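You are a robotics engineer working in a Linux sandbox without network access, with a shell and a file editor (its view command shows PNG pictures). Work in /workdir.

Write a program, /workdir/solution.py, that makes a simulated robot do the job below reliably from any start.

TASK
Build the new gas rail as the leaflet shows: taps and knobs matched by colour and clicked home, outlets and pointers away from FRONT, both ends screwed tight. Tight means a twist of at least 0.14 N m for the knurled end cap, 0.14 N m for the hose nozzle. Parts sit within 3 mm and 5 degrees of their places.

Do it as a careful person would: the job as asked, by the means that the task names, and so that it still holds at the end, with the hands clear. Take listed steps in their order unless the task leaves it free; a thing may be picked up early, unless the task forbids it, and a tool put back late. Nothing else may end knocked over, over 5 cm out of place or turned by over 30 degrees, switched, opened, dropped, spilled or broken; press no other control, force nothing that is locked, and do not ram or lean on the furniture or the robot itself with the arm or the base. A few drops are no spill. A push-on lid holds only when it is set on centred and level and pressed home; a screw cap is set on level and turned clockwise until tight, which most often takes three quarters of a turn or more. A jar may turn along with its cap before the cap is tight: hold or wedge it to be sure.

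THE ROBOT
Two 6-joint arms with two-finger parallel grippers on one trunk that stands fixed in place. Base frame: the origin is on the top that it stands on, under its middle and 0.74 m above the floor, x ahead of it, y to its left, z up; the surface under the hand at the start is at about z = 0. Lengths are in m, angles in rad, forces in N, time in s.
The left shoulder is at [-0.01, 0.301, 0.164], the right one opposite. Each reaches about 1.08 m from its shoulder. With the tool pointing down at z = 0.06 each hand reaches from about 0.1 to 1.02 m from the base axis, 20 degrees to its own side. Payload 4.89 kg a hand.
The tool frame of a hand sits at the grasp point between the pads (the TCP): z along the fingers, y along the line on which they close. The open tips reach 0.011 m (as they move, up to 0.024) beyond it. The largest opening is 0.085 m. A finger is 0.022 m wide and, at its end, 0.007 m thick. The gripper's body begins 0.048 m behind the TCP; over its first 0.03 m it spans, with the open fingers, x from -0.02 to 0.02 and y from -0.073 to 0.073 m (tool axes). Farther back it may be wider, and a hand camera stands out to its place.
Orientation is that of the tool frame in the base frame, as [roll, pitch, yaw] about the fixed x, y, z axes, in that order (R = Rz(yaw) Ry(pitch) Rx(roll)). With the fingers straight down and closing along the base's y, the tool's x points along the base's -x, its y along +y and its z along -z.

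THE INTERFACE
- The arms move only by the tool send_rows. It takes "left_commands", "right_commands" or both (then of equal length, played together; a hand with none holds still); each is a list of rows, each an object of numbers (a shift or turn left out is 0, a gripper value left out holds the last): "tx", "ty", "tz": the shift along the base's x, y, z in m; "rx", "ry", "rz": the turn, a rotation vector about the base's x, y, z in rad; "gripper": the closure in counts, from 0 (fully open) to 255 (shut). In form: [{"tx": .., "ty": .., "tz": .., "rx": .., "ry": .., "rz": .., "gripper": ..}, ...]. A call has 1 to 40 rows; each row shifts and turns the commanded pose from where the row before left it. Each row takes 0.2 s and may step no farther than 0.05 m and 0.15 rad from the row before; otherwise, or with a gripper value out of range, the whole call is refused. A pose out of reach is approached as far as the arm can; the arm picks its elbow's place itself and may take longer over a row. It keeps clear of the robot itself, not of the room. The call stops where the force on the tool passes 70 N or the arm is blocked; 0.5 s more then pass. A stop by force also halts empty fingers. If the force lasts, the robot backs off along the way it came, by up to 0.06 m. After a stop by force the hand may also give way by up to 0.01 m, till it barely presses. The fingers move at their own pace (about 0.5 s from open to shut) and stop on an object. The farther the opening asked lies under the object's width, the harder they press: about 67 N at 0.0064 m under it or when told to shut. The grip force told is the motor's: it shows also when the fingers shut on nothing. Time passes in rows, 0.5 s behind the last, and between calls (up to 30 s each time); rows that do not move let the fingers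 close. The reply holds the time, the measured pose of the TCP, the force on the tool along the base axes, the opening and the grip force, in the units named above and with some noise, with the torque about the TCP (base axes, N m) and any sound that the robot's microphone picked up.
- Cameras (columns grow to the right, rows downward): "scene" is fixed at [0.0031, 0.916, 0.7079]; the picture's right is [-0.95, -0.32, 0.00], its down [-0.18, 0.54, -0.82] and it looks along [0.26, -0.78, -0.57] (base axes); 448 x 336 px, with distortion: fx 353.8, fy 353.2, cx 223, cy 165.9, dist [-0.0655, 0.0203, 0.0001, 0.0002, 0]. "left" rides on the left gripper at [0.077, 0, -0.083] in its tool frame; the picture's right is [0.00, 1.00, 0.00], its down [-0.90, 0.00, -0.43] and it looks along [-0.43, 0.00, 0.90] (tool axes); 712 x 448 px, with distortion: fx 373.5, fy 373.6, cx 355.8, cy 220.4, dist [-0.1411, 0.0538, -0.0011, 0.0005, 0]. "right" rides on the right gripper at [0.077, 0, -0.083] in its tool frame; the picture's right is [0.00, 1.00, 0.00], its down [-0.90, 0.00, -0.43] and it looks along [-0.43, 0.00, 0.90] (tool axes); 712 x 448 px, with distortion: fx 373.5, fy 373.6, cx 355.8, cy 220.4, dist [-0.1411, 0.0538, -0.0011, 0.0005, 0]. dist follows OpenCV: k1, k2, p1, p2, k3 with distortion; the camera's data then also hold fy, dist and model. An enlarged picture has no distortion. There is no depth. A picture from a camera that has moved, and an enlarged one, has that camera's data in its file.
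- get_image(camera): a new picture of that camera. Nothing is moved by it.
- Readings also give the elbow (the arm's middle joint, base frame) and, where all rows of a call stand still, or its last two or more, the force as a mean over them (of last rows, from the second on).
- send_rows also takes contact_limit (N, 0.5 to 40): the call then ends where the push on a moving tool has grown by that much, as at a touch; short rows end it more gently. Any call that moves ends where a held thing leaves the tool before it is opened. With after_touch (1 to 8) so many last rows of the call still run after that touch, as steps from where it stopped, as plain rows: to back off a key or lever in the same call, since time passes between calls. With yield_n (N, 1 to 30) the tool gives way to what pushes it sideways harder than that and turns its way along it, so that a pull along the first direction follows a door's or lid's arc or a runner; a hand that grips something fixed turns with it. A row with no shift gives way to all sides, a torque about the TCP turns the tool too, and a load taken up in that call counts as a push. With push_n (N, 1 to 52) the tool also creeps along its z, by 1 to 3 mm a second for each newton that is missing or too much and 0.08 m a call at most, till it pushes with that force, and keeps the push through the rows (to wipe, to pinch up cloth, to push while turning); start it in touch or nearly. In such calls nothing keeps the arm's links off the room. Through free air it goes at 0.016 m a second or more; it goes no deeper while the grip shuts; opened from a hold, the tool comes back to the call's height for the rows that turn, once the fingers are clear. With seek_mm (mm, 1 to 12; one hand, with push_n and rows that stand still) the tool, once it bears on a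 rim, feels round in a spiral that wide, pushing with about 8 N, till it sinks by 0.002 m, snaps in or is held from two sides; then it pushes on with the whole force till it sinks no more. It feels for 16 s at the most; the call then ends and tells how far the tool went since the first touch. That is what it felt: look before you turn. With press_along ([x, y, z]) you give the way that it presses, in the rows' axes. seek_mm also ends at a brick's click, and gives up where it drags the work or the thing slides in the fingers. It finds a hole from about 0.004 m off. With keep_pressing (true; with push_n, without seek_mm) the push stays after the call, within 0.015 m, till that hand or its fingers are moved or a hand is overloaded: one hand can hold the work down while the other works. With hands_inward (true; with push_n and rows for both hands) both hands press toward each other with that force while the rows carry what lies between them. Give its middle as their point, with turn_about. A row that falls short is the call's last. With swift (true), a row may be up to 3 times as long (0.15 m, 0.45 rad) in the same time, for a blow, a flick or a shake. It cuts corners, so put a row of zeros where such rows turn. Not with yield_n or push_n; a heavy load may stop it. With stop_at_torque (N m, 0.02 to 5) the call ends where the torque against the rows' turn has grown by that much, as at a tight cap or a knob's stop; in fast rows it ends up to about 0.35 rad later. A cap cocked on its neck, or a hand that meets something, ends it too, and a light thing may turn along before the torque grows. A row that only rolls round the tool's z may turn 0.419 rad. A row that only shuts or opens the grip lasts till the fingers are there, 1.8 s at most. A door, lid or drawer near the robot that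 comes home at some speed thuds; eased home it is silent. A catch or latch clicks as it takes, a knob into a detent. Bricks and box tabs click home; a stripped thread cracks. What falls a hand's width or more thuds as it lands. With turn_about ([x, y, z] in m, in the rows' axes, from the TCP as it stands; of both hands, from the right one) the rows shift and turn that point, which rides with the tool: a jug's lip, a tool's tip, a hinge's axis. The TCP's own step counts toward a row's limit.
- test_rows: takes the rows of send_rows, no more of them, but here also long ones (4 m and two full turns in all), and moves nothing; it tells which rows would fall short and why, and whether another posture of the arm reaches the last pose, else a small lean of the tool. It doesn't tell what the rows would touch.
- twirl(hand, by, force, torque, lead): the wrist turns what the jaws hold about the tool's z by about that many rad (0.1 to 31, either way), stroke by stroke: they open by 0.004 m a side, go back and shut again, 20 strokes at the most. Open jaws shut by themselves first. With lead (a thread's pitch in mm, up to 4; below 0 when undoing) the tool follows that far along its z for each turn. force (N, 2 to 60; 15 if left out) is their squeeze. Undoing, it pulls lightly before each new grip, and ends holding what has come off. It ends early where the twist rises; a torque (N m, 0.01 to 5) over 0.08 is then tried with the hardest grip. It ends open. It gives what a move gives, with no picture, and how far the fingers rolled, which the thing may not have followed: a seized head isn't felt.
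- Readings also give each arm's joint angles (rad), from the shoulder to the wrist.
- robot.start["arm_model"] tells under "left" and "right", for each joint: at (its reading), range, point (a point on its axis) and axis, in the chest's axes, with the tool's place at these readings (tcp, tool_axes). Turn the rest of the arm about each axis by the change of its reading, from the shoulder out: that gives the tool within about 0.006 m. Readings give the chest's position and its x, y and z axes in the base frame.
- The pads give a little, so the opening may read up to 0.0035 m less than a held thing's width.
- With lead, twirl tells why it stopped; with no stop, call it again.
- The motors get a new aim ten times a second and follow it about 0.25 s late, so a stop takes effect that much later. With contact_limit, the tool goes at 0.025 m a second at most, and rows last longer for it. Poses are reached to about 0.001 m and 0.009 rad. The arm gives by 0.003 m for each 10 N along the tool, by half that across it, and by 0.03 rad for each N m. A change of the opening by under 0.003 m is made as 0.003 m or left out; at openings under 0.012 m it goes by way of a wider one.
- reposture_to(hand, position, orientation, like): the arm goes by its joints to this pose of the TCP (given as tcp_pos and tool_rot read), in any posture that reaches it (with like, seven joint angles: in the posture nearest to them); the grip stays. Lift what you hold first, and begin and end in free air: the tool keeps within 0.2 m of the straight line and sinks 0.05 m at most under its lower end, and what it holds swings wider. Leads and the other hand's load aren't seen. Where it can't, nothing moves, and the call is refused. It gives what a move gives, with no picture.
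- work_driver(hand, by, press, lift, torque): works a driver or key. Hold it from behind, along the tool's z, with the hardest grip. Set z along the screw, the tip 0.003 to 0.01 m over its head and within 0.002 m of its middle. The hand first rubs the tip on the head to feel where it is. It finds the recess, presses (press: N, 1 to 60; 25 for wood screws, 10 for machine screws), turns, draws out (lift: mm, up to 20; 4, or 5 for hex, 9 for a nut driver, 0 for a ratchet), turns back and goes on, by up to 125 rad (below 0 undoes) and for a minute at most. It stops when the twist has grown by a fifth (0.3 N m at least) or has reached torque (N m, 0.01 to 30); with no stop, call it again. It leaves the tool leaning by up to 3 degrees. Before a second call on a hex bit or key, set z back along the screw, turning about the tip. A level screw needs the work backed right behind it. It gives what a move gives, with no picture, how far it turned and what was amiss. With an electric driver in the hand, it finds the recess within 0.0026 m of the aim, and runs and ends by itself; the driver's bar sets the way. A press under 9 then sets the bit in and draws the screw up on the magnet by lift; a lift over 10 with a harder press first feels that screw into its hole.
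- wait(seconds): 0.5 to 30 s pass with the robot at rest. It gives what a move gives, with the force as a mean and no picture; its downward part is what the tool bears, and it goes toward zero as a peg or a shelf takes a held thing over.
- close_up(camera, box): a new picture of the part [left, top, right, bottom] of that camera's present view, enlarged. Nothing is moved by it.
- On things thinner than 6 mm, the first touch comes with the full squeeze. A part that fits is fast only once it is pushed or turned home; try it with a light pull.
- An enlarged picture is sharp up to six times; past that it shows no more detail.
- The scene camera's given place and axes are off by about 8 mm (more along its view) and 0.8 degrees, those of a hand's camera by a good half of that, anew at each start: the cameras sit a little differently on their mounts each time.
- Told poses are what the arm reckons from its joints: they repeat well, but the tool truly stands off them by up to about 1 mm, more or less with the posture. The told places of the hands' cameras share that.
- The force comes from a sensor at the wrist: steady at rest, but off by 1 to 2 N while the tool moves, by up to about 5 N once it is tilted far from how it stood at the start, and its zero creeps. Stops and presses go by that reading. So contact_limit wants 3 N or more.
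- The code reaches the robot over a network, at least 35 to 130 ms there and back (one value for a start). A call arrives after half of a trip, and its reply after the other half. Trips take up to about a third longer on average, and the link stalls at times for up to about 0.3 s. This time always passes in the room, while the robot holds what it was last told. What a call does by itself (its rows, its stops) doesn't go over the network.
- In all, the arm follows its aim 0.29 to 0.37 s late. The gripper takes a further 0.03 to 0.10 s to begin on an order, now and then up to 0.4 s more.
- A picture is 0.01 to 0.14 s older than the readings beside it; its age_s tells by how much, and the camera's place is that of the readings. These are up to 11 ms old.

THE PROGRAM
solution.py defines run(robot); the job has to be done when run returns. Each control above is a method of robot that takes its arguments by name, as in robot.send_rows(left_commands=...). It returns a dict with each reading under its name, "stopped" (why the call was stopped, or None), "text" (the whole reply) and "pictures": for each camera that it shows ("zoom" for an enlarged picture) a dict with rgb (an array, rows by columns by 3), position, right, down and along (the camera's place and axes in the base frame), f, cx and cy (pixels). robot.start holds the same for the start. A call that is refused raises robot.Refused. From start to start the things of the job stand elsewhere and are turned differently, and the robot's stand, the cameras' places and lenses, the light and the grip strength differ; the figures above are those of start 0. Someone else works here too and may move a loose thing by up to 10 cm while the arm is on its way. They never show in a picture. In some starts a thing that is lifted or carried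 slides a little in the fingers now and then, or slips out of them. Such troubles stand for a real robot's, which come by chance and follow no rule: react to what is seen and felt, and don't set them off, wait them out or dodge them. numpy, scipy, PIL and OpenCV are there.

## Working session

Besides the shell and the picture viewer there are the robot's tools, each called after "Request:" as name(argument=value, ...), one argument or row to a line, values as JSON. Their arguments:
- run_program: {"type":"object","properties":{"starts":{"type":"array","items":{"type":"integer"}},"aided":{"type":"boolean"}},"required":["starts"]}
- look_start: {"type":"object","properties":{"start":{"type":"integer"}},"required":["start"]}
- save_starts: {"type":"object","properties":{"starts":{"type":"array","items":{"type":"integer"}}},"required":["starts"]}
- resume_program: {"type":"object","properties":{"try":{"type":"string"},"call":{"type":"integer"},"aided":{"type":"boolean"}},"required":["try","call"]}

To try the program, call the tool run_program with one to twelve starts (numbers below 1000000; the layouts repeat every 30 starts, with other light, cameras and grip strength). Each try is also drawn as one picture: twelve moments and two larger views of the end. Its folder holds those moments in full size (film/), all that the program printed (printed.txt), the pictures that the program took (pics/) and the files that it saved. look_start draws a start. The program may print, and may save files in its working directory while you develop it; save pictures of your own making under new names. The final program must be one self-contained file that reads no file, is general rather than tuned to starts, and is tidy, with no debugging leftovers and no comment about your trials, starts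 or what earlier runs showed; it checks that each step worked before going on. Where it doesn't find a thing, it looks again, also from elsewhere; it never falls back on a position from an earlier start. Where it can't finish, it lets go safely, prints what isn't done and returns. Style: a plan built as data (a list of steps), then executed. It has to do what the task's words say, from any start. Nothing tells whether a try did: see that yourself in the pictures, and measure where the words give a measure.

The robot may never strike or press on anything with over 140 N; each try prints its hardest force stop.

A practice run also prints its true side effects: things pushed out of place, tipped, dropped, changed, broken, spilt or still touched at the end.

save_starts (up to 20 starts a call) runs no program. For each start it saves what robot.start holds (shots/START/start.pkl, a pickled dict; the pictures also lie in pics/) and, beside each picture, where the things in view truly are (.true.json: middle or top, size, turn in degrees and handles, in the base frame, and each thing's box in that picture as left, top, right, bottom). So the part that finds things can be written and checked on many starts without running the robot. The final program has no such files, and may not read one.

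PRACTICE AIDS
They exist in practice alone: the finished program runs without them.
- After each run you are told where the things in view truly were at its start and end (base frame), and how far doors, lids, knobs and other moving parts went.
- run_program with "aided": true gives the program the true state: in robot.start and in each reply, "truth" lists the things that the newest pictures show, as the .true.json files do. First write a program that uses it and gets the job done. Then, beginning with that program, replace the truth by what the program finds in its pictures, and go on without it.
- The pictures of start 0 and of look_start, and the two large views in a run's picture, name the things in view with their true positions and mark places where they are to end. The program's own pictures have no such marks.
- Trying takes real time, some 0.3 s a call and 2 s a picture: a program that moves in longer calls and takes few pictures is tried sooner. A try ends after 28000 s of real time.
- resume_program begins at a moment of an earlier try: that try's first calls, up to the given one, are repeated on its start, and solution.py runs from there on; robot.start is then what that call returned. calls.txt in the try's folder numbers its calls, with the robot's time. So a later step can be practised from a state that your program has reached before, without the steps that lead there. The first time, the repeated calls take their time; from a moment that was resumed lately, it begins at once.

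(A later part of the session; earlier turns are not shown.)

```bash
cd /workdir; cat src/p3_vision.py
```

```text
# ---------------------------------------------------------------- vision

WOOD = np.array([0.22, 0.35])    # log(R/G), log(G/B) of the work board in neutral light
SEEN, LIKELY, CONVINCING, SURE = 0.2, 0.28, 0.4, 0.45    # scores from which a sighting counts as such
HUE_WEIGHTS = np.float32([[.45, .45, .45], [1.2, -1.2, 0], [.7, .7, -1.4]])    # hue counts more than shade

TESTS = dict(
    red=lambda a, b, l, e: ramp(a, .45, .75) * ramp(b, .75, .5),
    brass=lambda a, b, l, e: ramp(b, .42, .62) * ramp(a, .65, .45),
    blue=lambda a, b, l, e: ramp(b, .1, -.15),
    green=lambda a, b, l, e: ramp(a, .25, .1) * ramp(b - a, .35, .55),
    white=lambda a, b, l, e: ramp(b, .5, .3) * ramp(b, -.25, -.1) * ramp(a, -.2, -.08) * ramp(l, -.7, -.4),
    steel=lambda a, b, l, e: ramp(a + b, .5, .35) * ramp(a + b, -.12, -.02) * ramp(l, -.9, -.6),
    black=lambda a, b, l, e: ramp(l, -.3, -.6) * ramp(a + b, .55, .35) * ramp(a + b, -.15, -.05),
    plate=lambda a, b, l, e: ramp(b, .2, -.1),
    label=lambda a, b, l, e: ramp(a, .15, .4) * ramp(b, .5, .3),
    plain=lambda a, b, l, e: ramp(e, .008, .004),
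    hollow=lambda a, b, l, e: ramp(e, .003, .007))


def lens_matrix(picture):
    return np.array([[picture['f'], 0, picture['cx']], [0, picture.get('fy', picture['f']), picture['cy']], [0, 0, 1]])


def sample(image, pixels, how=cv2.INTER_NEAREST):
    """The image's values at a pixel, or at a list or table of pixels."""
    if not np.size(pixels):
        return np.zeros(pixels.shape[:-1] + image.shape[2:])
    values = cv2.remap(image, np.array(pixels, np.float32, ndmin=3), None, how, borderMode=cv2.BORDER_REPLICATE)
    return values.reshape(pixels.shape[:-1] + image.shape[2:])


class Camera:
    """What has been learnt about a hand's camera: the error of its mount and its colour cast."""

    def __init__(self):
        self.mount = frame()
        self.tint = np.array([0, 0, 4.65])


class View:
    """A picture, freed of its lens's distortion, and the place from which it was taken."""

    def __init__(self, picture, camera):
        axes = np.c_[picture['right'], picture['down'], picture['along']]
        self.camera, self.told = camera, frame(picture['position'], Rotation.from_matrix(axes).as_matrix())
        self.rgb, self.lens = picture['rgb'], lens_matrix(picture)
        self.free = np.pad(np.ones(np.subtract(self.rgb.shape[:2], 6), np.uint8), 3)    # where nothing is in the way
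        if np.any(picture.get('dist', 0)):
            self.lens = self.lens @ np.diag([0.92, 0.92, 1])
            maps = cv2.initUndistortRectifyMap(lens_matrix(picture), np.array(picture['dist']), None, self.lens,
                                               self.free.shape[::-1], cv2.CV_32FC1)
            self.rgb = cv2.remap(self.rgb, *maps, cv2.INTER_CUBIC, borderMode=cv2.BORDER_REPLICATE)
            self.free &= cv2.remap(self.free, *maps, cv2.INTER_NEAREST)
        self.roots = cv2.GaussianBlur(np.sqrt(np.float32(self.rgb) / 255), (0, 0), 0.8)
        self.smooth = cv2.transform(self.roots, HUE_WEIGHTS)
        self.maps = {}

    @property
    def pose(self):
        return self.told @ self.camera.mount

    def pixels(self, points):
        seen = apply(inv(self.pose), points) @ self.lens.T
        return seen[..., :2] / seen[..., 2:].clip(0.01)

    def ground(self, pixels, z):
        """Where the rays through these pixels come to the height z."""
        rays, eye = np.insert(pixels, 2, 1, -1) @ (self.pose[:3, :3] @ inv(self.lens)).T, self.pose[:3, 3]
        return eye + rays * ((z - eye[2]) / rays[..., 2:].clip(None, -1e-3))

    def scale(self, points):
        """Pixels per mm at these points."""
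        return self.lens[0, 0] * MM / apply(inv(self.pose), points)[..., 2].clip(0.01)

    @property
    def bench_scale(self):
        return self.scale(self.ground(self.lens[:2, 2], 0.02))

    def share_shown(self, shape, pose):
        return sample(self.free, self.outline(shape, pose)[1]).mean()

    def silhouette(self, things):
        mask = np.zeros_like(self.free)
        for shape, pose in things:
            for solid in shape.solids:
                cv2.fillConvexPoly(mask, cv2.convexHull(np.int32(self.pixels(apply(pose, solid)))), 1)
        return mask

    def hide(self, things):
        """Notes that these things, each a shape and its pose, stand in the way."""
        self.free &= 1 - self.silhouette(things)
        return self

    def shows(self, points):
        return sample(self.free, self.pixels(points)) > 0

    @cached_property
    def tones(self):
        red, green, blue = cv2.split(np.log(255 * self.roots ** 2 + 4))
        tones = red - green, green - blue, (red + green + blue) / 3
        grey = cv2.GaussianBlur(sum(cv2.split(self.roots)) / 3, (0, 0), 1)
        busy = cv2.GaussianBlur(cv2.magnitude(cv2.Sobel(grey, -1, 1, 0), cv2.Sobel(grey, -1, 0, 1)) / 8, (0, 0), 2)
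        return [tone - np.float32(tint) for tone, tint in zip(tones, self.camera.tint)] + [busy]

    def colour(self, name, reach=0):
        """How well each pixel, or the best one within reach of it, passes a test."""
        if (name, reach) not in self.maps:
            self.maps[name, reach] = cv2.dilate(TESTS[name](*self.tones), np.ones((2 * reach + 1,) * 2))
        return self.maps[name, reach]

    def grain(self, blur, spread=0):
        """The direction of the edges at each pixel, as the cosine and sine of twice its angle."""
        key = max(0.5, 2 ** (round(2 * np.log2(blur + 0.1)) / 2)), max(0.7, round(spread))
        if key not in self.maps:
            image = cv2.GaussianBlur(self.smooth, (0, 0), key[0])
            gx, gy = (cv2.Sobel(image, -1, *order, scale=(key[0] + 1) / 8) for order in ((1, 0), (0, 1)))
            xx, xy, yy = (cv2.GaussianBlur(sum(cv2.split(term)), (0, 0), key[1])
                          for term in (gx * gx, gx * gy, gy * gy))
            self.maps[key] = np.dstack([xx - yy, 2 * xy]) / (xx + yy + 0.015 ** 2)[..., None]
        return self.maps[key]

    def normals(self, points, directions):
        return unit(self.pixels(points + 0.1 * MM * directions) - self.pixels(points))[:, ::-1] * [-1, 1]

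    def outline(self, shape, pose):
        """The edge points that face the camera, in the shape's own frame; their pixels, and the normals there."""
        points, directions = shape.outline(apply(inv(pose), self.pose[:3, 3]))
        placed = apply(pose, points)
        return points, self.pixels(placed), self.normals(placed, directions @ pose[:3, :3].T)

    def edges(self, pixels, normals, reach):
        """How far along each normal the nearest strong edge lies, and how sure that is."""
        shares = np.linspace(-1, 1, 25)
        at = np.float32(pixels[:, None] + (shares * reach[:, None])[..., None] * normals[:, None])
        across, along = np.float32(normals[:, None]), np.float32(normals[:, None, ::-1] * [-1, 1])
        slope = norm(sum(sign / 4.2 * sample(self.smooth, at + 0.7 * sign * across + side * along, cv2.INTER_LINEAR)
                         for sign, side in product((-1, 1), (-2, 0, 2))), axis=2)
        before, here, after = slope[:, :-2], slope[:, 1:-1], slope[:, 2:]
        merit = (here >= before) * (here > after) * np.sqrt(here) * np.exp(-1.5 * shares[1:-1] ** 2)
        best = np.arange(len(pixels)), merit.argmax(1)
        a, b, c = before[best], here[best], after[best]
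        offset = reach * (shares[1 + best[1]] + ((a - c) / (2 * (a - 2 * b + c) - 1e-9)).clip(-.5, .5) / 12)
        return offset, (merit[best] > 0) * ramp(b, 0.006, 0.025) * sample(self.free, pixels)


def agreement(view, shape, pose, blur, shifts=np.zeros((1, 2)), every=1):
    """How well edges and surfaces bear out the shape at this pose (0 to 1), for each shift of the picture."""
    def mean(values, pixels, doubt):
        pixels = np.float32(pixels) + np.float32(shifts)[:, None]
        free = sample(view.free, pixels)
        return (values(pixels) * free).sum(1) / (free.sum(1) + doubt), ramp(free.sum(1), 0, 8 / every)

    def lined_up(grain, normals):
        wanted = np.float32(np.c_[normals[:, 0] ** 2 - normals[:, 1] ** 2, 2 * normals.prod(1)])
        return lambda pixels: np.einsum('spc,pc->sp', sample(grain, pixels), wanted).clip(-0.3)

    _, pixels, normals = (part[::every] for part in view.outline(shape, pose))
    scale = view.scale(apply(pose, shape.middle))
    result = mean(lined_up(view.grain(blur * scale), normals), pixels, 0.04 / shape.pitch / every)[0].clip(0)
    for name, points in shape.surfaces(apply(inv(pose), view.pose[:3, 3]), pose[2, :3]):
        points = apply(pose, points[::every])
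        if name == 'ribbed':
            values = lined_up(view.grain(0, scale), view.normals(points, pose[:3, 2]))
        else:
            values = partial(sample, view.colour(name, int(blur * scale)))
        share, seen = mean(values, view.pixels(points), 1e-6)
        result *= 1 - 0.7 * seen * ramp(share, 0.6, 0.1)
    return result


def score(view, shape, pose):
    return agreement(view, shape, pose, 0.2)[0]


def slide(view, shape, pose, reach, step):
    """Slides the shape across the picture, by up to reach mm, to where it agrees best."""
    middle = apply(pose, shape.middle)
    steps = np.arange(-reach, reach + 0.1, step) * view.scale(middle)
    shifts = np.array(list(product(steps, steps)))
    merit = agreement(view, shape, pose, 0.45 * step, shifts, every=2)
    return merit.max(), shifted(pose, view.ground(view.pixels(middle) + shifts[merit.argmax()], middle[2]) - middle)


def nudged(pose, pivot, change, axes=np.eye(3)):
    """The pose shifted (mm) along and turned (degrees) about the axes, round the pivot."""
    return frame(pivot + axes @ change[:3] * MM, turn(axes @ change[3:] * DEG)) @ shifted(pose, -pivot)


def departure(shape, guess, pose, axes):
    """The nudge, round the shape's middle, that takes the guess to the pose."""
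    shift = apply(pose, shape.middle) - apply(guess, shape.middle)
    return np.r_[shift @ axes / MM, turn_between(guess, pose) @ axes / DEG]


def pull(view, shape, pose, reach, axes):
    """The normal equations for the nudge that takes the outline onto the nearest edges within reach mm."""
    points, pixels, normals = view.outline(shape, pose)
    placed = apply(pose, points)
    scale, arms = view.scale(placed), placed - apply(pose, shape.middle)
    offset, weight = view.edges(pixels, normals, np.maximum(reach * scale, 2))
    motions = np.r_[axes.T[:, None] * MM + 0 * arms, np.cross(axes.T[:, None] * DEG, arms)]
    slopes = ((view.pixels(placed + 0.01 * motions) - pixels) * normals).sum(2) / 0.01 / scale
    weight = weight / (1 + (offset / scale / (0.3 * reach)) ** 2) * 0.6 * shape.pitch / MM
    return slopes * weight @ np.c_[slopes.T, offset / scale]


def refine(views, shape, guess, slack, reaches=(2, 1.5, 1, 0.7, 0.5), axes=np.eye(3), start=None):
    """Draws the outline onto the pictures' edges; slack is how far the guess may be off (mm, degrees)."""
    pivot, stiffness = apply(guess, shape.middle), 1 / np.square(slack)
    pose = guess if start is None else start
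    change = departure(shape, guess, pose, axes)
    for reach in reaches:
        equations = sum(pull(view, shape, pose, reach, axes) for view in views)
        change = change + np.linalg.solve(np.diag(stiffness) + equations[:, :6], equations[:, 6] - change * stiffness)
        pose = nudged(guess, pivot, change, axes)
    return pose


def polish(views, shape, guesses, slack, rounds=8):
    """Refines each guess, then shakes the best one out of false fits; returns its score and pose."""
    def attempt(guess, start):
        pose = refine(views, shape, guess, slack, start=start)
        return np.mean([score(view, shape, pose) for view in views]), pose, guess

    chance = np.random.default_rng(0)
    best = max((attempt(guess, guess) for guess in guesses), key=itemgetter(0))
    for _ in range(rounds):
        shake = chance.normal(size=6) * np.minimum(slack, [1.2, 1.2, 1.2, 4, 4, 4])
        best = max(best, attempt(best[2], nudged(best[1], apply(best[1], shape.middle), shake)), key=itemgetter(0))
    return best[:2]


def fit_held(view, shape, expected, axes):
    """The score and the pose of a held part, which may have slid a little along the pads or pitched between them."""
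    shape, middle = Shape(shape.solids, shape.lines), apply(expected, shape.middle)

    def merit(pose, blur=0.2):
        doubt = norm(departure(shape, expected, pose, axes) / [4, 4, 7, 9, 9, 9])
        return agreement(view, shape, pose, blur)[0] * np.exp(-doubt ** 2 / 2)

    starts = [nudged(expected, middle, np.array([x, 0, z, 0, pitch, 0]), axes)
              for x, z, pitch in product((-4, -2, 0, 2, 4), (-4, -2, 0, 2, 4, 6, 8), (-12, -6, 0, 6, 12))]
    starts = [expected, *sorted(starts, key=partial(merit, blur=0.5))[-8:]]
    fits = [refine([view], shape, expected, [1.5, 1, 2, 0.4, 3, 0.4], axes=axes, start=start) for start in starts]
    pose = max(fits, key=merit)
    return score(view, shape, pose), pose


def peaks(view, image, least):
    """The pixels at which a patch of about a part's size stands out in the image, strongest first."""
    scale = view.bench_scale
    soft = cv2.GaussianBlur(image, (0, 0), 10 * scale)
    xx, xy, yy = (cv2.Sobel(soft, -1, *order) / 4 for order in ((2, 0), (1, 1), (0, 2)))
    merit = -((xx + yy) / 2 + np.hypot((xx - yy) / 2, xy)) * (10 * scale) ** 2
    found = np.argwhere((merit == cv2.dilate(merit, np.ones((int(24 * scale),) * 2))) & (merit > least))[:, ::-1]
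    return sorted(found, key=lambda pixel: -sample(merit, pixel))


def blobs(view):
    """Small things that differ from their surroundings: (pixel, shares of some colours), strongest first."""
    ground = cv2.medianBlur(np.uint8(255 * view.roots), int(35 * view.bench_scale) * 2 + 1) / np.float32(255)
    contrast = norm(view.smooth - ground @ HUE_WEIGHTS.T, axis=2).clip(0, 0.15)
    shares = {name: cv2.GaussianBlur(view.colour(name), (0, 0), 8 * view.bench_scale)
              for name in ('red', 'black', 'brass', 'blue')}
    return [(pixel, {name: sample(share, pixel) for name, share in shares.items()})
            for pixel in peaks(view, contrast, 0.012)]


def suspects(shares):
    """The kinds of part that a blob with these shares of colour may be."""
    red, black, brass, blue = itemgetter('red', 'black', 'brass', 'blue')(shares)
    likely = dict(switch=red > .25, knob=black > .25, tap=brass > .03, nozzle=brass > .03,
                  cap=red < .25 and brass < .15 and blue < .5)
    return [kind for kind in KINDS if likely[kind.family]]


def standing_free(view, thing):
    """The share of bare ground round a thing."""
    margin = np.ones((2 * int(3 * view.scale(thing.middle)) + 1,) * 2)
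    mask = cv2.dilate(view.silhouette([(thing.kind.shape, thing.pose)]), margin)
    surface = thing.kind.shape.surface
    bare = view.free * view.colour('plain') * (1 - view.colour(surface) * (surface != 'steel'))
    return bare[cv2.dilate(mask, None) > mask].mean() if mask.any() else 0


def sunk(thing, terrain):
    """How deep a thing reaches into the bench, leaving aside what it only grazes with its sides."""
    points = apply(thing.pose, thing.kind.body)
    core = points + (thing.middle - points) * [0.5, 0.5, 0]
    return (terrain(core) - core[:, 2]).max()


def plausibility(thing, terrain):
    """1 if a thing would stay as it lies; less if it would tip over, and least if it is sunk into the bench."""
    if sunk(thing, terrain) > 4 * MM:
        return 0.3
    points = apply(thing.pose, thing.kind.body)
    feet = np.float32(points[points[:, 2] < terrain(points) + 3.5 * MM, :2] / MM)
    steady = len(feet) and cv2.pointPolygonTest(cv2.convexHull(feet), tuple(thing.middle[:2] / MM), True) > -2
    return 1 if steady else 0.6


def recognise(view, ways, point, terrain):
    """The part that best explains the picture near a point; each way is a kind and its own direction that is up."""
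    levels, slack = np.unique(terrain(point + ring(22, 0))), [5, 5, 0.5, 4, 4, 10]

    def resting(kind, rotation, place, level):
        height = level - ((kind.body - kind.shape.middle) @ rotation[2]).min()
        return frame(view.ground(view.pixels(place), height) - rotation @ kind.shape.middle, rotation)

    def settled(kind, pose, level):
        rotation = align(pose[:3, 2], Z) @ pose[:3, :3] if angle(pose[:3, 2], Z) < 9 * DEG else pose[:3, :3]
        return resting(kind, rotation, apply(pose, kind.shape.middle), level)

    def sketch(kind, up):
        rotations = spins(1 if kind.round and abs(up[2]) > 0.99 else 24)[:, :3, :3] @ align(up, Z)
        slid = [slide(view, kind.shape, resting(kind, rotation, point, levels.mean()), 18, 2) for rotation in rotations]
        slid.sort(key=itemgetter(0), reverse=True)
        return slid[0][0], kind, up, [pose for _, pose in slid[:4]]

    def fits(kind, up, guesses):
        rough = polish([view], kind.shape, guesses, slack, rounds=3)[1]
        for level in levels:
            pose = polish([view], kind.shape, [settled(kind, rough, level)], slack, rounds=2)[1]
            thing = Thing(kind, settled(kind, pose, level))
            likely = (1 if up is kind.rests[0] else 0.85) * plausibility(thing, terrain)
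            shown = ramp(view.share_shown(kind.shape, thing.pose), 0.3, 0.8)
            thing.score = score(view, kind.shape, thing.pose) * standing_free(view, thing) * likely * shown
            yield thing

    sketches = sorted((sketch(*way) for way in ways), key=itemgetter(0))
    things = [thing for merit, *way in sketches[-4:] if merit > max(0.1, 0.6 * sketches[-1][0]) for thing in fits(*way)]
    return max(things, key=attrgetter('score'), default=None)


def likeness(view, surface, point):
    """A coarse picture and its zoom: 1 on this surface and on what it encloses, 0 where hidden, -1 elsewhere."""
    zoom = 0.7 / view.scale(point)
    found, free = (cv2.resize(np.float32(image), None, fx=zoom, fy=zoom, interpolation=cv2.INTER_AREA)
                   for image in (view.colour(surface), view.free))
    enclosed = binary_fill_holes(cv2.morphologyEx(np.uint8(found > 0.3), cv2.MORPH_CLOSE, np.ones((5, 5))))
    return (2 * np.maximum(found, cv2.erode(np.uint8(enclosed), None)) - 1) * free, zoom


def locate(views, surface, point):
    """The place near a point, or above it, at which several views agree on a patch of this surface."""
    places = point + np.array(list(product(range(-36, 37, 3), range(-36, 37, 3), range(-15, 90, 3)))) * MM
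    merit = -6 * norm(places - point, axis=1)
    for view in views:
        image, zoom = likeness(view, surface, point)
        patches = cv2.GaussianBlur(image, (0, 0), 7) - 0.8 * cv2.GaussianBlur(image, (0, 0), 22)
        merit += sample(patches, view.pixels(places) * zoom)
    return places[merit.argmax()]


def triangulate(views, kind, point, terrain):
    """The part of this kind that best explains several views of a point, however it lies and whatever it lies on."""
    shape, slack, chance = kind.shape, [3, 3, 3, 8, 8, 8], np.random.default_rng(0)
    places = point + np.array(list(product(np.arange(-10.5, 11, 1.5), repeat=3))) * MM
    coarse = [(view, *likeness(view, shape.surface, point)) for view in views]

    def match(rotation):
        """How much of the right colour the silhouettes cover at their best place, and the pose there."""
        pose, covered = frame(point - rotation @ shape.middle, rotation), 0
        for view, image, zoom in coarse:
            stencil = np.zeros((61, 61), np.float32)
            for solid in shape.solids:
                corners = (view.pixels(apply(pose, solid)) - view.pixels(point)) * zoom + 30
                cv2.fillConvexPoly(stencil, cv2.convexHull(np.int32(16 * corners)), 1, shift=4)
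            covered += sample(cv2.filter2D(image, -1, stencil), view.pixels(places) * zoom)
        return covered.max(), shifted(pose, places[covered.argmax()] - point)

    def climbed(best):
        for spread in np.linspace(9, 2, 20) * DEG:
            best = max(best, match(turn(chance.normal(size=3) * spread) @ best[1][:3, :3]), key=itemgetter(0))
        return best[1]

    def merit(fit):
        covered = max(match(fit[1][:3, :3])[0], 1)
        return fit[0] * covered ** 2 * ramp(sunk(Thing(kind, fit[1]), terrain), 0.012, 0.003)

    rough = sorted(map(match, Rotation.random(1200, chance).as_matrix()), key=itemgetter(0))
    single = [recognise(view, [(kind, up) for up in leaning(*range(0, 181, 15))], point, terrain) for view in views]
    guesses = [*map(climbed, rough[-24:]), *(thing.pose for thing in single if thing)]
    _, pose = max((polish(views, shape, [guess], slack, rounds=1) for guess in guesses), key=merit)
    best, pose = polish(views, shape, [pose], slack)
    shown = max(view.share_shown(shape, pose) for view in views)
    return Thing(kind, pose, best * ramp(shown, 0.3, 0.8), studied=True)


def fit_rail(view, shape, guess, slack, reaches):
    """The score and the pose of the rail's shape, which stands flat on the board."""
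    pose = refine([view], shape, shifted(guess, -guess[2, 3] * Z), [slack, slack, 0.1, 0.02, 0.02, slack / 3], reaches)
    return score(view, shape, pose), pose


def search_rail(view):
    """The score and the pose of the rail, wherever it stands in the picture."""
    guesses = [slide(view, RAIL, guess, 20, 2.5)[1]
               for blueness in (0.8, 0.6) for guess in rail_guesses(view, blueness)]
    fits = [fit_rail(view, RAIL, guess, 5, (4, 3, 2, 1.5, 1, 0.7, 0.5)) for guess in guesses
            if view.share_shown(RAIL, guess) > 0.9]
    return max(fits, key=itemgetter(0), default=(0, None))


def rail_guesses(view, blueness):
    """Poses of the rail, either way round, for each blue patch of about its plate's size."""
    blue = cv2.morphologyEx(np.uint8(view.colour('plate') > blueness), cv2.MORPH_CLOSE, np.ones((41, 41)))
    for border in cv2.findContours(blue, cv2.RETR_EXTERNAL, cv2.CHAIN_APPROX_SIMPLE)[0]:
        corners = cv2.boxPoints(cv2.minAreaRect(np.float32(view.ground(border[:, 0], 0.024)[:, :2] / MM))) * MM
        across, along = sorted(np.diff(corners[:3], axis=0), key=norm)
        if 0.05 < norm(across) < 0.12 and 0.27 < norm(along) < 0.38:
            yield from frame([*corners.mean(0), 0], turn(np.arctan2(-along[0], along[1]) * Z)) @ spins(2)


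def balance_colours(view, board):
    """Learns the camera's colour cast from the bare wood."""
    points = apply(board, np.array(list(product(range(-140, 141, 10), range(-390, 391, 10), [12]))) * MM)
    pixels = view.pixels(points[view.shows(points)])
    view.camera.tint = view.camera.tint + [np.median(sample(tone, pixels)) for tone in view.tones[:3]] - np.r_[WOOD, 0]


def calibrate(views, rail, own_view, tool):
    """Sets the camera's mount so that the views agree on the rail, and its own view shows the pads where they are.

    Returns the rail's pose and the misfit in mm."""
    def placed(x):
        return nudged(shifted(rail, -rail[2, 3] * Z), rail[:3, 3], np.r_[x[6:8], 0, 0, 0, x[8]])

    def sighting(view, shape, place, weight):
        pose = slide(view, shape, place(best), reach, reach / 8)[1]
        pose = refine([view], shape, pose, np.array([10, 10, 8, 1, 1, 2]) * reach / 20, reaches)
        points, pixels, normals = view.outline(shape, pose)
        normals *= weight * (sample(view.free, pixels) / view.scale(apply(pose, points)))[:, None]
        return lambda x: ((view.pixels(apply(place(x), points)) - pixels) * normals).sum(1)

    def misfit(x):
        own_view.camera.mount = frame(x[:3] * MM, turn(x[3:6] * DEG))
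        return np.concatenate([errors(x) for errors in sightings] + [x[:6] / np.repeat([5, 0.6], 3)])

    best = np.zeros(9)
    for reach, reaches in ((20, (5, 4, 3, 2, 2, 1.5, 1, 1)), (4, (2, 1.5, 1, 1)), (1, (1, 0.7, 0.5))):
        sightings = [sighting(view, RAIL, placed, 1) for view in views]
        if reach < 20:
            sightings.append(sighting(own_view, PADS, lambda _: tool, 6))
        best = least_squares(misfit, best).x
        spread = np.sqrt(np.mean(misfit(best) ** 2))
    return placed(best), spread
```

```bash
cd /workdir; cat src/p1_geometry.py src/p4_arms.py
```

```text
# ---------------------------------------------------------------- geometry

MM = 1e-3
DEG = np.pi / 180
X, Y, Z = np.eye(3)


def turn(vector):
    return Rotation.from_rotvec(vector).as_matrix()


def turn_between(before, after):
    """Rotation vector, in base axes, that takes one frame's axes to the other's."""
    return Rotation.from_matrix(after[:3, :3] @ before[:3, :3].T).as_rotvec()


def frame(position=(0, 0, 0), rotation=np.eye(3)):
    result = np.zeros(np.broadcast_shapes(np.shape(position)[:-1], rotation.shape[:-2]) + (4, 4))
    result[..., :3, :3], result[..., :3, 3], result[..., 3, 3] = rotation, position, 1
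    return result


def spins(count):
    """Frames turned about z in equal steps, once round."""
    return frame(rotation=turn(np.outer(np.arange(count) * 2 * np.pi / count, Z)))


def shifted(pose, shift):
    return frame(shift) @ pose


def apply(pose, points):
    """The points as placed by a pose, or by each of a stack of poses."""
    return points @ np.swapaxes(pose[..., :3, :3], -1, -2) + (pose[:3, 3] if pose.ndim == 2 else pose[:, None, :3, 3])


def unit(vectors):
    return vectors / (norm(vectors, axis=-1, keepdims=True) + 1e-12)


def angle(a, b):
    return np.arccos(np.clip(unit(a) @ unit(b), -1, 1))


def align(a, b):
    """The smallest rotation that takes direction a to direction b."""
    axis = np.cross(a, b)
    return turn(unit(axis if norm(axis) > 1e-9 else np.cross(a, [.3, .5, .8])) * angle(a, b))


def ramp(value, zero, one):
    return np.clip((value - zero) / (one - zero), 0, 1)


# ---------------------------------------------------------------- shapes (measures in mm)

def ring(radius, z, y=0, count=36):
    a = np.linspace(0, 2 * np.pi, count + 1)
    return np.c_[radius * np.cos(a), y + radius * np.sin(a), np.full(count + 1, z)] * MM


def lathe(*profile, y=0):
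    return np.vstack([ring(radius, z, y)[:-1] for radius, z in profile])


def block(low, high, rounding=0):
    corners = np.array(list(product(*zip(np.add(low, rounding), np.subtract(high, rounding)))))
    outward = np.array(list(product((-1, 1), repeat=3)))
    fan = unit(np.array(list(product((0, 1), repeat=3)))[1:]) * rounding
    return (corners[:, None] + outward[:, None] * fan).reshape(-1, 3) * MM


def rectangle(x0, x1, y0, y1, z):
    return np.array([[x0, y0, z], [x1, y0, z], [x1, y1, z], [x0, y1, z], [x0, y0, z]]) * MM


def resample(line, pitch):
    """Evenly spaced points of a polyline, and its direction at each."""
    run = np.r_[0, np.cumsum(norm(np.diff(line, axis=0), axis=1))]
    at = np.arange(pitch / 2, run[-1], pitch)
    i = np.searchsorted(run, at) - 1
    direction = unit(line[i + 1] - line[i])
    return line[i] + direction * (at - run[i])[:, None], direction


def dots(*lines):
    return np.vstack([resample(line, 3 * MM)[0] for line in lines])


class Shape:
    """A rigid thing in its own frame: convex solids, lines on them and spots of known colour."""

    def __init__(self, solids, lines=(), spots=(), pitch=1.0):
        self.solids, self.lines, self.pitch = solids, lines, pitch * MM
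        self.creases = [resample(line, self.pitch) for line in lines]
        self.faces = [np.unique(np.float32(ConvexHull(s).equations.round(6)), axis=0) for s in solids]
        self.points = np.vstack(solids or lines)
        bulk = solids[0] if solids else self.points
        self.middle = (bulk.min(0) + bulk.max(0)) / 2
        self.surface = spots[0][0] if spots else None    # what most of it looks like
        self.spots = [(name, points, np.array([self.outward(p) for p in points])) for name, points in spots]

    def outward(self, point):
        nearest = [faces[(faces @ np.r_[point, 1]).argmax()] for faces in self.faces]
        return min(nearest, key=lambda face: face @ np.r_[point, 1])[:3]

    def hides(self, points, eye):
        hidden, starts, rays = np.zeros(len(points), bool), np.float32(points.T), np.float32((eye - points).T)
        for faces in self.faces:
            climb = faces[:, :3] @ rays + 1e-12
            cross = -(faces[:, :3] @ starts + faces[:, 3:] + 0.2 * MM) / climb
            hidden |= (cross * (climb < 0)).max(0) < np.where(climb > 0, cross, 1).min(0)
        return hidden

    def outline(self, eye):
        """The edge points that are seen from the eye, and the edges' directions."""
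        pieces = list(self.creases)
        for solid in self.solids:
            seen = (solid - eye) @ align(Z, solid.mean(0) - eye)
            hull = cv2.convexHull(np.float32(seen[:, :2] / seen[:, 2:] * 1e3), returnPoints=False).ravel()
            pieces.append(resample(solid[np.r_[hull, hull[0]]], self.pitch))
        points, directions = map(np.vstack, zip(*pieces))
        keep = ~self.hides(points, eye)
        return points[keep], directions[keep]

    def surfaces(self, eye, up):
        """For each kind of surface, the spots of it that are seen from the eye."""
        for name, points, outward in self.spots:
            seen = outward @ unit(eye) > (0.6 if name == 'ribbed' else 0.25)
            if name == 'steel':    # it is a mirror, and looks like steel only where it faces the ceiling
                seen &= outward @ up > 0.8
            yield name, points[seen][~self.hides(points[seen], eye)]


def assembly(things):
    """The outline of several things as one shape; each is given as a shape and its pose."""
    return Shape([apply(pose, solid) for shape, pose in things for solid in shape.solids],
                 [apply(pose, line) for shape, pose in things for line in shape.lines], pitch=1.5)


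# ---------------------------------------------------------------- arms

OPEN = 0.0852
RELEASE_GAP = 0.012
GIVE = np.array([0.15, 0.15, 0.3]) * MM    # how far the arm gives for each newton
STILL = np.zeros((1, 6))
DRAWN_BACK = [0, -0.3, 1.03, 0.73, np.pi / 2, 0]    # joint angles with the hand held high and near
PARKED = [1.9, *DRAWN_BACK[1:]]    # the same swung round, so that the shoulder too is out of the other arm's way


class Setback(Exception):
    """Something did not go as planned; the step may be tried again."""


def step_between(before, after):
    return np.r_[after[:3, 3] - before[:3, 3], turn_between(before, after)]


def divided(step, longest=0.045, widest=0.14):
    count = int(max(norm(step[:3]) / longest, norm(step[3:]) / widest)) + 1
    return np.tile(step / count, (count, 1))


class Arm:
    """One arm with its gripper and camera."""

    def __init__(self, robot, side):
        self.robot, self.side, self.reading = robot, side, robot.start
        model = robot.start['arm_model'][side]
        chest = frame(robot.start['chest position'], np.transpose(robot.start['chest axes']))
        axes, pivots, self.zero, self.limits = (np.array(model[key])[norm(model['axis'], axis=1) > 0.5]
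                                                for key in ('axis', 'point', 'at', 'range'))
        self.axes, self.pivots = unit(axes @ chest[:3, :3].T), apply(chest, pivots)
        self.tool = chest @ frame(model['tcp'], Rotation.from_matrix(np.transpose(model['tool_axes'])).as_matrix())
        self.base = self.pivots[0] * [1, 1, 0]
        self.camera = Camera()
        self.eye = inv(self.pose) @ View(robot.start['pictures'][side], self.camera).told
        self.load = None    # the held thing, in the tool's frame
        self.span = 0       # its width between the pads
        self.clicked = False

    def read(self, name):
        return np.array(self.reading[f'{self.side}_{name}'], float)

    @property
    def pose(self):
        return frame(self.read('tcp_pos'), Rotation.from_euler('xyz', self.read('tool_rot')).as_matrix())

    @property
    def opening(self):
        return float(self.read('gripper_width'))

    @property
    def gripping(self):
        return self.read('finger_force') > 5

    @property
    def force(self):
        return self.read('ft_force')

    @property
    def roll(self):
        return self.read('joint angles')[-1]

    @property
    def parked(self):
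        return norm(self.pose[:3, 3] - self.tools([PARKED])[0, :3, 3]) < 0.03

    def links(self, joints):
        """For a stack of joint angles, how each link has moved from the model's posture."""
        moves = [np.eye(4)]
        for pivot, axis, change in zip(self.pivots, self.axes, (joints - self.zero).T):
            rotation = turn(np.outer(change, axis))
            moves.append(moves[-1] @ frame(pivot - rotation @ pivot, rotation))
        return np.stack(moves[1:], 1)

    def tools(self, joints):
        return self.links(joints)[:, -1] @ self.tool

    def joint_places(self, links):
        return np.einsum('njab,jb->nja', links[..., :3, :3], self.pivots) + links[..., :3, 3]

    def solve(self, poses):
        """Joint angles for a stack of tool poses, and how far each posture keeps from the joints' ends."""
        def bearing(pose):
            wrist = pose[..., :3, 3] - 0.24 * pose[..., :3, 2] - self.base
            return np.arctan2(wrist[..., 1], wrist[..., 0])

        joints = np.tile(self.zero, (len(poses), 1))
        joints[:, 0] += (bearing(poses) - bearing(self.tool)) * self.axes[0, 2]
        for _ in range(14):
            links = self.links(joints)
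            tools = links[:, -1] @ self.tool
            axes = np.einsum('njab,jb->nja', links[..., :3, :3], self.axes)
            error = np.c_[poses[:, :3, 3] - tools[:, :3, 3], 0.3 * (poses[:, :3, 2] - tools[:, :3, 2])]
            slopes = np.dstack([np.cross(axes, tools[:, None, :3, 3] - self.joint_places(links)),
                                0.3 * np.cross(axes, tools[:, None, :3, 2])])[:, :5]
            damped = slopes @ slopes.swapaxes(1, 2) + 1e-4 * np.eye(5)
            change = np.linalg.solve(damped, slopes @ error[..., None])[..., 0]
            joints[:, :5] += change / np.maximum(1, abs(change).max(1, keepdims=True) / 0.4)
        now, wanted = tools[:, :3, 0], poses[:, :3, 0]
        roll = joints[:, 5] + np.arctan2((np.cross(now, wanted) * axes[:, 5]).sum(1), (now * wanted).sum(1))
        joints[:, 5] = (roll + np.pi) % (2 * np.pi) - np.pi
        bends = np.c_[joints[:, 2] - 0.2, np.sin(joints[:, 4]) - 0.1]    # elbow and wrist must not straighten
        leeway = np.c_[joints - self.limits[:, 0], self.limits[:, 1] - joints, bends]
        return joints, np.where(norm(error, axis=1) < 2 * MM, leeway.min(1), -1)

    def balls(self, joints, opening, load=None):
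        """Centres and radii of balls round the hand, what it holds, the wrist and the forearm."""
        links, hand = self.links(joints), hand_balls(opening)
        if load:
            hand = np.vstack([hand, np.pad(apply(load.pose, load.kind.shape.points[::7]), ((0, 0), (0, 1)))])
        elbow, forearm, wrist = self.joint_places(links).swapaxes(0, 1)[2:5]
        arm = np.stack([wrist, forearm, 0.7 * forearm + 0.3 * elbow], 1)
        return np.hstack([apply(links[:, -1] @ self.tool, hand[:, :3]), arm]), np.r_[hand[:, 3], 0.065, 0.065, 0.055]

    def rows(self, steps):
        names = 'tx', 'ty', 'tz', 'rx', 'ry', 'rz'
        return {f'{self.side}_commands': [dict(zip(names, map(float, step))) for step in steps]}

    def allows(self, poses):
        """Whether the robot finds the way through these poses clear of itself."""
        steps = [step_between(*pair) for pair in zip([self.pose, *poses], poses)]
        return 'short' not in self.robot.test_rows(**self.rows(steps))['text']

    def send(self, steps, opening=None, **limits):
        """Runs the steps; returns why they were stopped, if they were."""
        for first in range(0, len(steps), 40):
            rows = self.rows(steps[first:first + 40])
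            if opening is not None and not self.load:
                rows[f'{self.side}_commands'][0]['gripper'] = round(255 * (1 - float(np.clip(opening / OPEN, 0, 1))))
            self.reading = self.robot.send_rows(**rows, **limits)
            self.clicked |= 'snap' in str(self.reading.get('heard'))
            if self.load and self.opening < self.span - 0.005:
                name, self.load = self.load.kind.name, None
                raise Setback(f'the {name} slipped out of the fingers')
            if self.reading['stopped']:
                return self.reading['stopped']
        return None

    def follow(self, *legs, opening=None):
        """Moves through free air along legs of poses, with a pause after each leg."""
        steps, here = [], self.pose
        for leg in legs:
            for pose in leg:
                steps.append(divided(step_between(here, pose)))
                here = pose
            steps.append(STILL)
        stop = self.send(np.vstack(steps), opening)
        if stop or norm(step_between(self.pose, here) / np.repeat([0.005, 0.04], 3)) > 1:
            raise Setback(f'the {self.side} hand did not get to its place ({stop})')

    def move(self, pose, opening=None):
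        self.follow([pose], opening=opening)

    def home_in(self, pose):
        """Goes to a pose, and makes up for the joints' sticking."""
        for _ in range(3):
            self.move(pose)
            if norm(self.pose[:2, 3] - pose[:2, 3]) < 0.4 * MM:
                return

    def rise(self, by):
        self.move(shifted(self.pose, by * Z))

    def lower(self, by, pace=0.002):
        """Goes down until it touches something; returns how far it went."""
        start = self.pose[2, 3]
        self.send(divided(np.r_[-by * Z, 0, 0, 0], pace), contact_limit=6)
        return start - self.pose[2, 3]

    def give_way(self, idle, push=0):
        """Moves so that the tool bears no side force and presses down with about so many newtons."""
        self.send([np.r_[(self.force - idle - push * Z) * GIVE, 0, 0, 0]])

    def press(self):
        """Presses down, harder and harder, until there is a click or the grip gives; says whether it clicked."""
        idle, start = self.force, self.pose[2, 3]
        for _ in range(20):
            push = self.force[2] - idle[2]
            if self.clicked or push > 60 or self.pose[2, 3] < start - 0.009:
                break
            self.give_way(idle, push + 6)
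        for _ in range(2):
            self.give_way(idle)
        return self.clicked

    def grip(self, opening):
        self.send(STILL, opening)

    def let_go(self):
        self.load = None
        self.grip(self.opening + RELEASE_GAP)

    def nearest(self, poses):
        """The one of these tool poses that takes the least turning."""
        return min(poses, key=lambda pose: norm(turn_between(self.pose, pose)))

    def overhead(self, position, heading=0):
        """The tool's pose that makes its camera look straight down from a position."""
        rotation = turn(heading * DEG * Z) @ DOWN @ align(self.eye[:3, 2], Z)
        return frame(position - rotation @ self.eye[:3, 3], rotation)

    def picture(self, point=None, half=0.04):
        """A view by the hand's camera, enlarged round a point if one is given."""
        if point is None:
            return View(self.robot.get_image(camera=self.side)['pictures'][self.side], self.camera)
        plain = self.robot.start['pictures'][self.side]
        seen, lens = apply(inv(self.pose @ self.eye @ self.camera.mount), point), lens_matrix(plain)
        pixel = cv2.projectPoints(seen[None], np.zeros(3), np.zeros(3), lens, np.array(plain['dist']))[0].ravel()
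        whole = np.array(plain['rgb'].shape[1::-1])
        size = whole * np.clip(2 * half * plain['f'] / seen[2] / whole[1], 1 / 6, 1)
        corner = np.clip(pixel - size / 2, 0, whole - size)
        box = [int(edge) for edge in np.r_[corner, corner + size]]
        return View(self.robot.close_up(camera=self.side, box=box)['pictures']['zoom'], self.camera)
```

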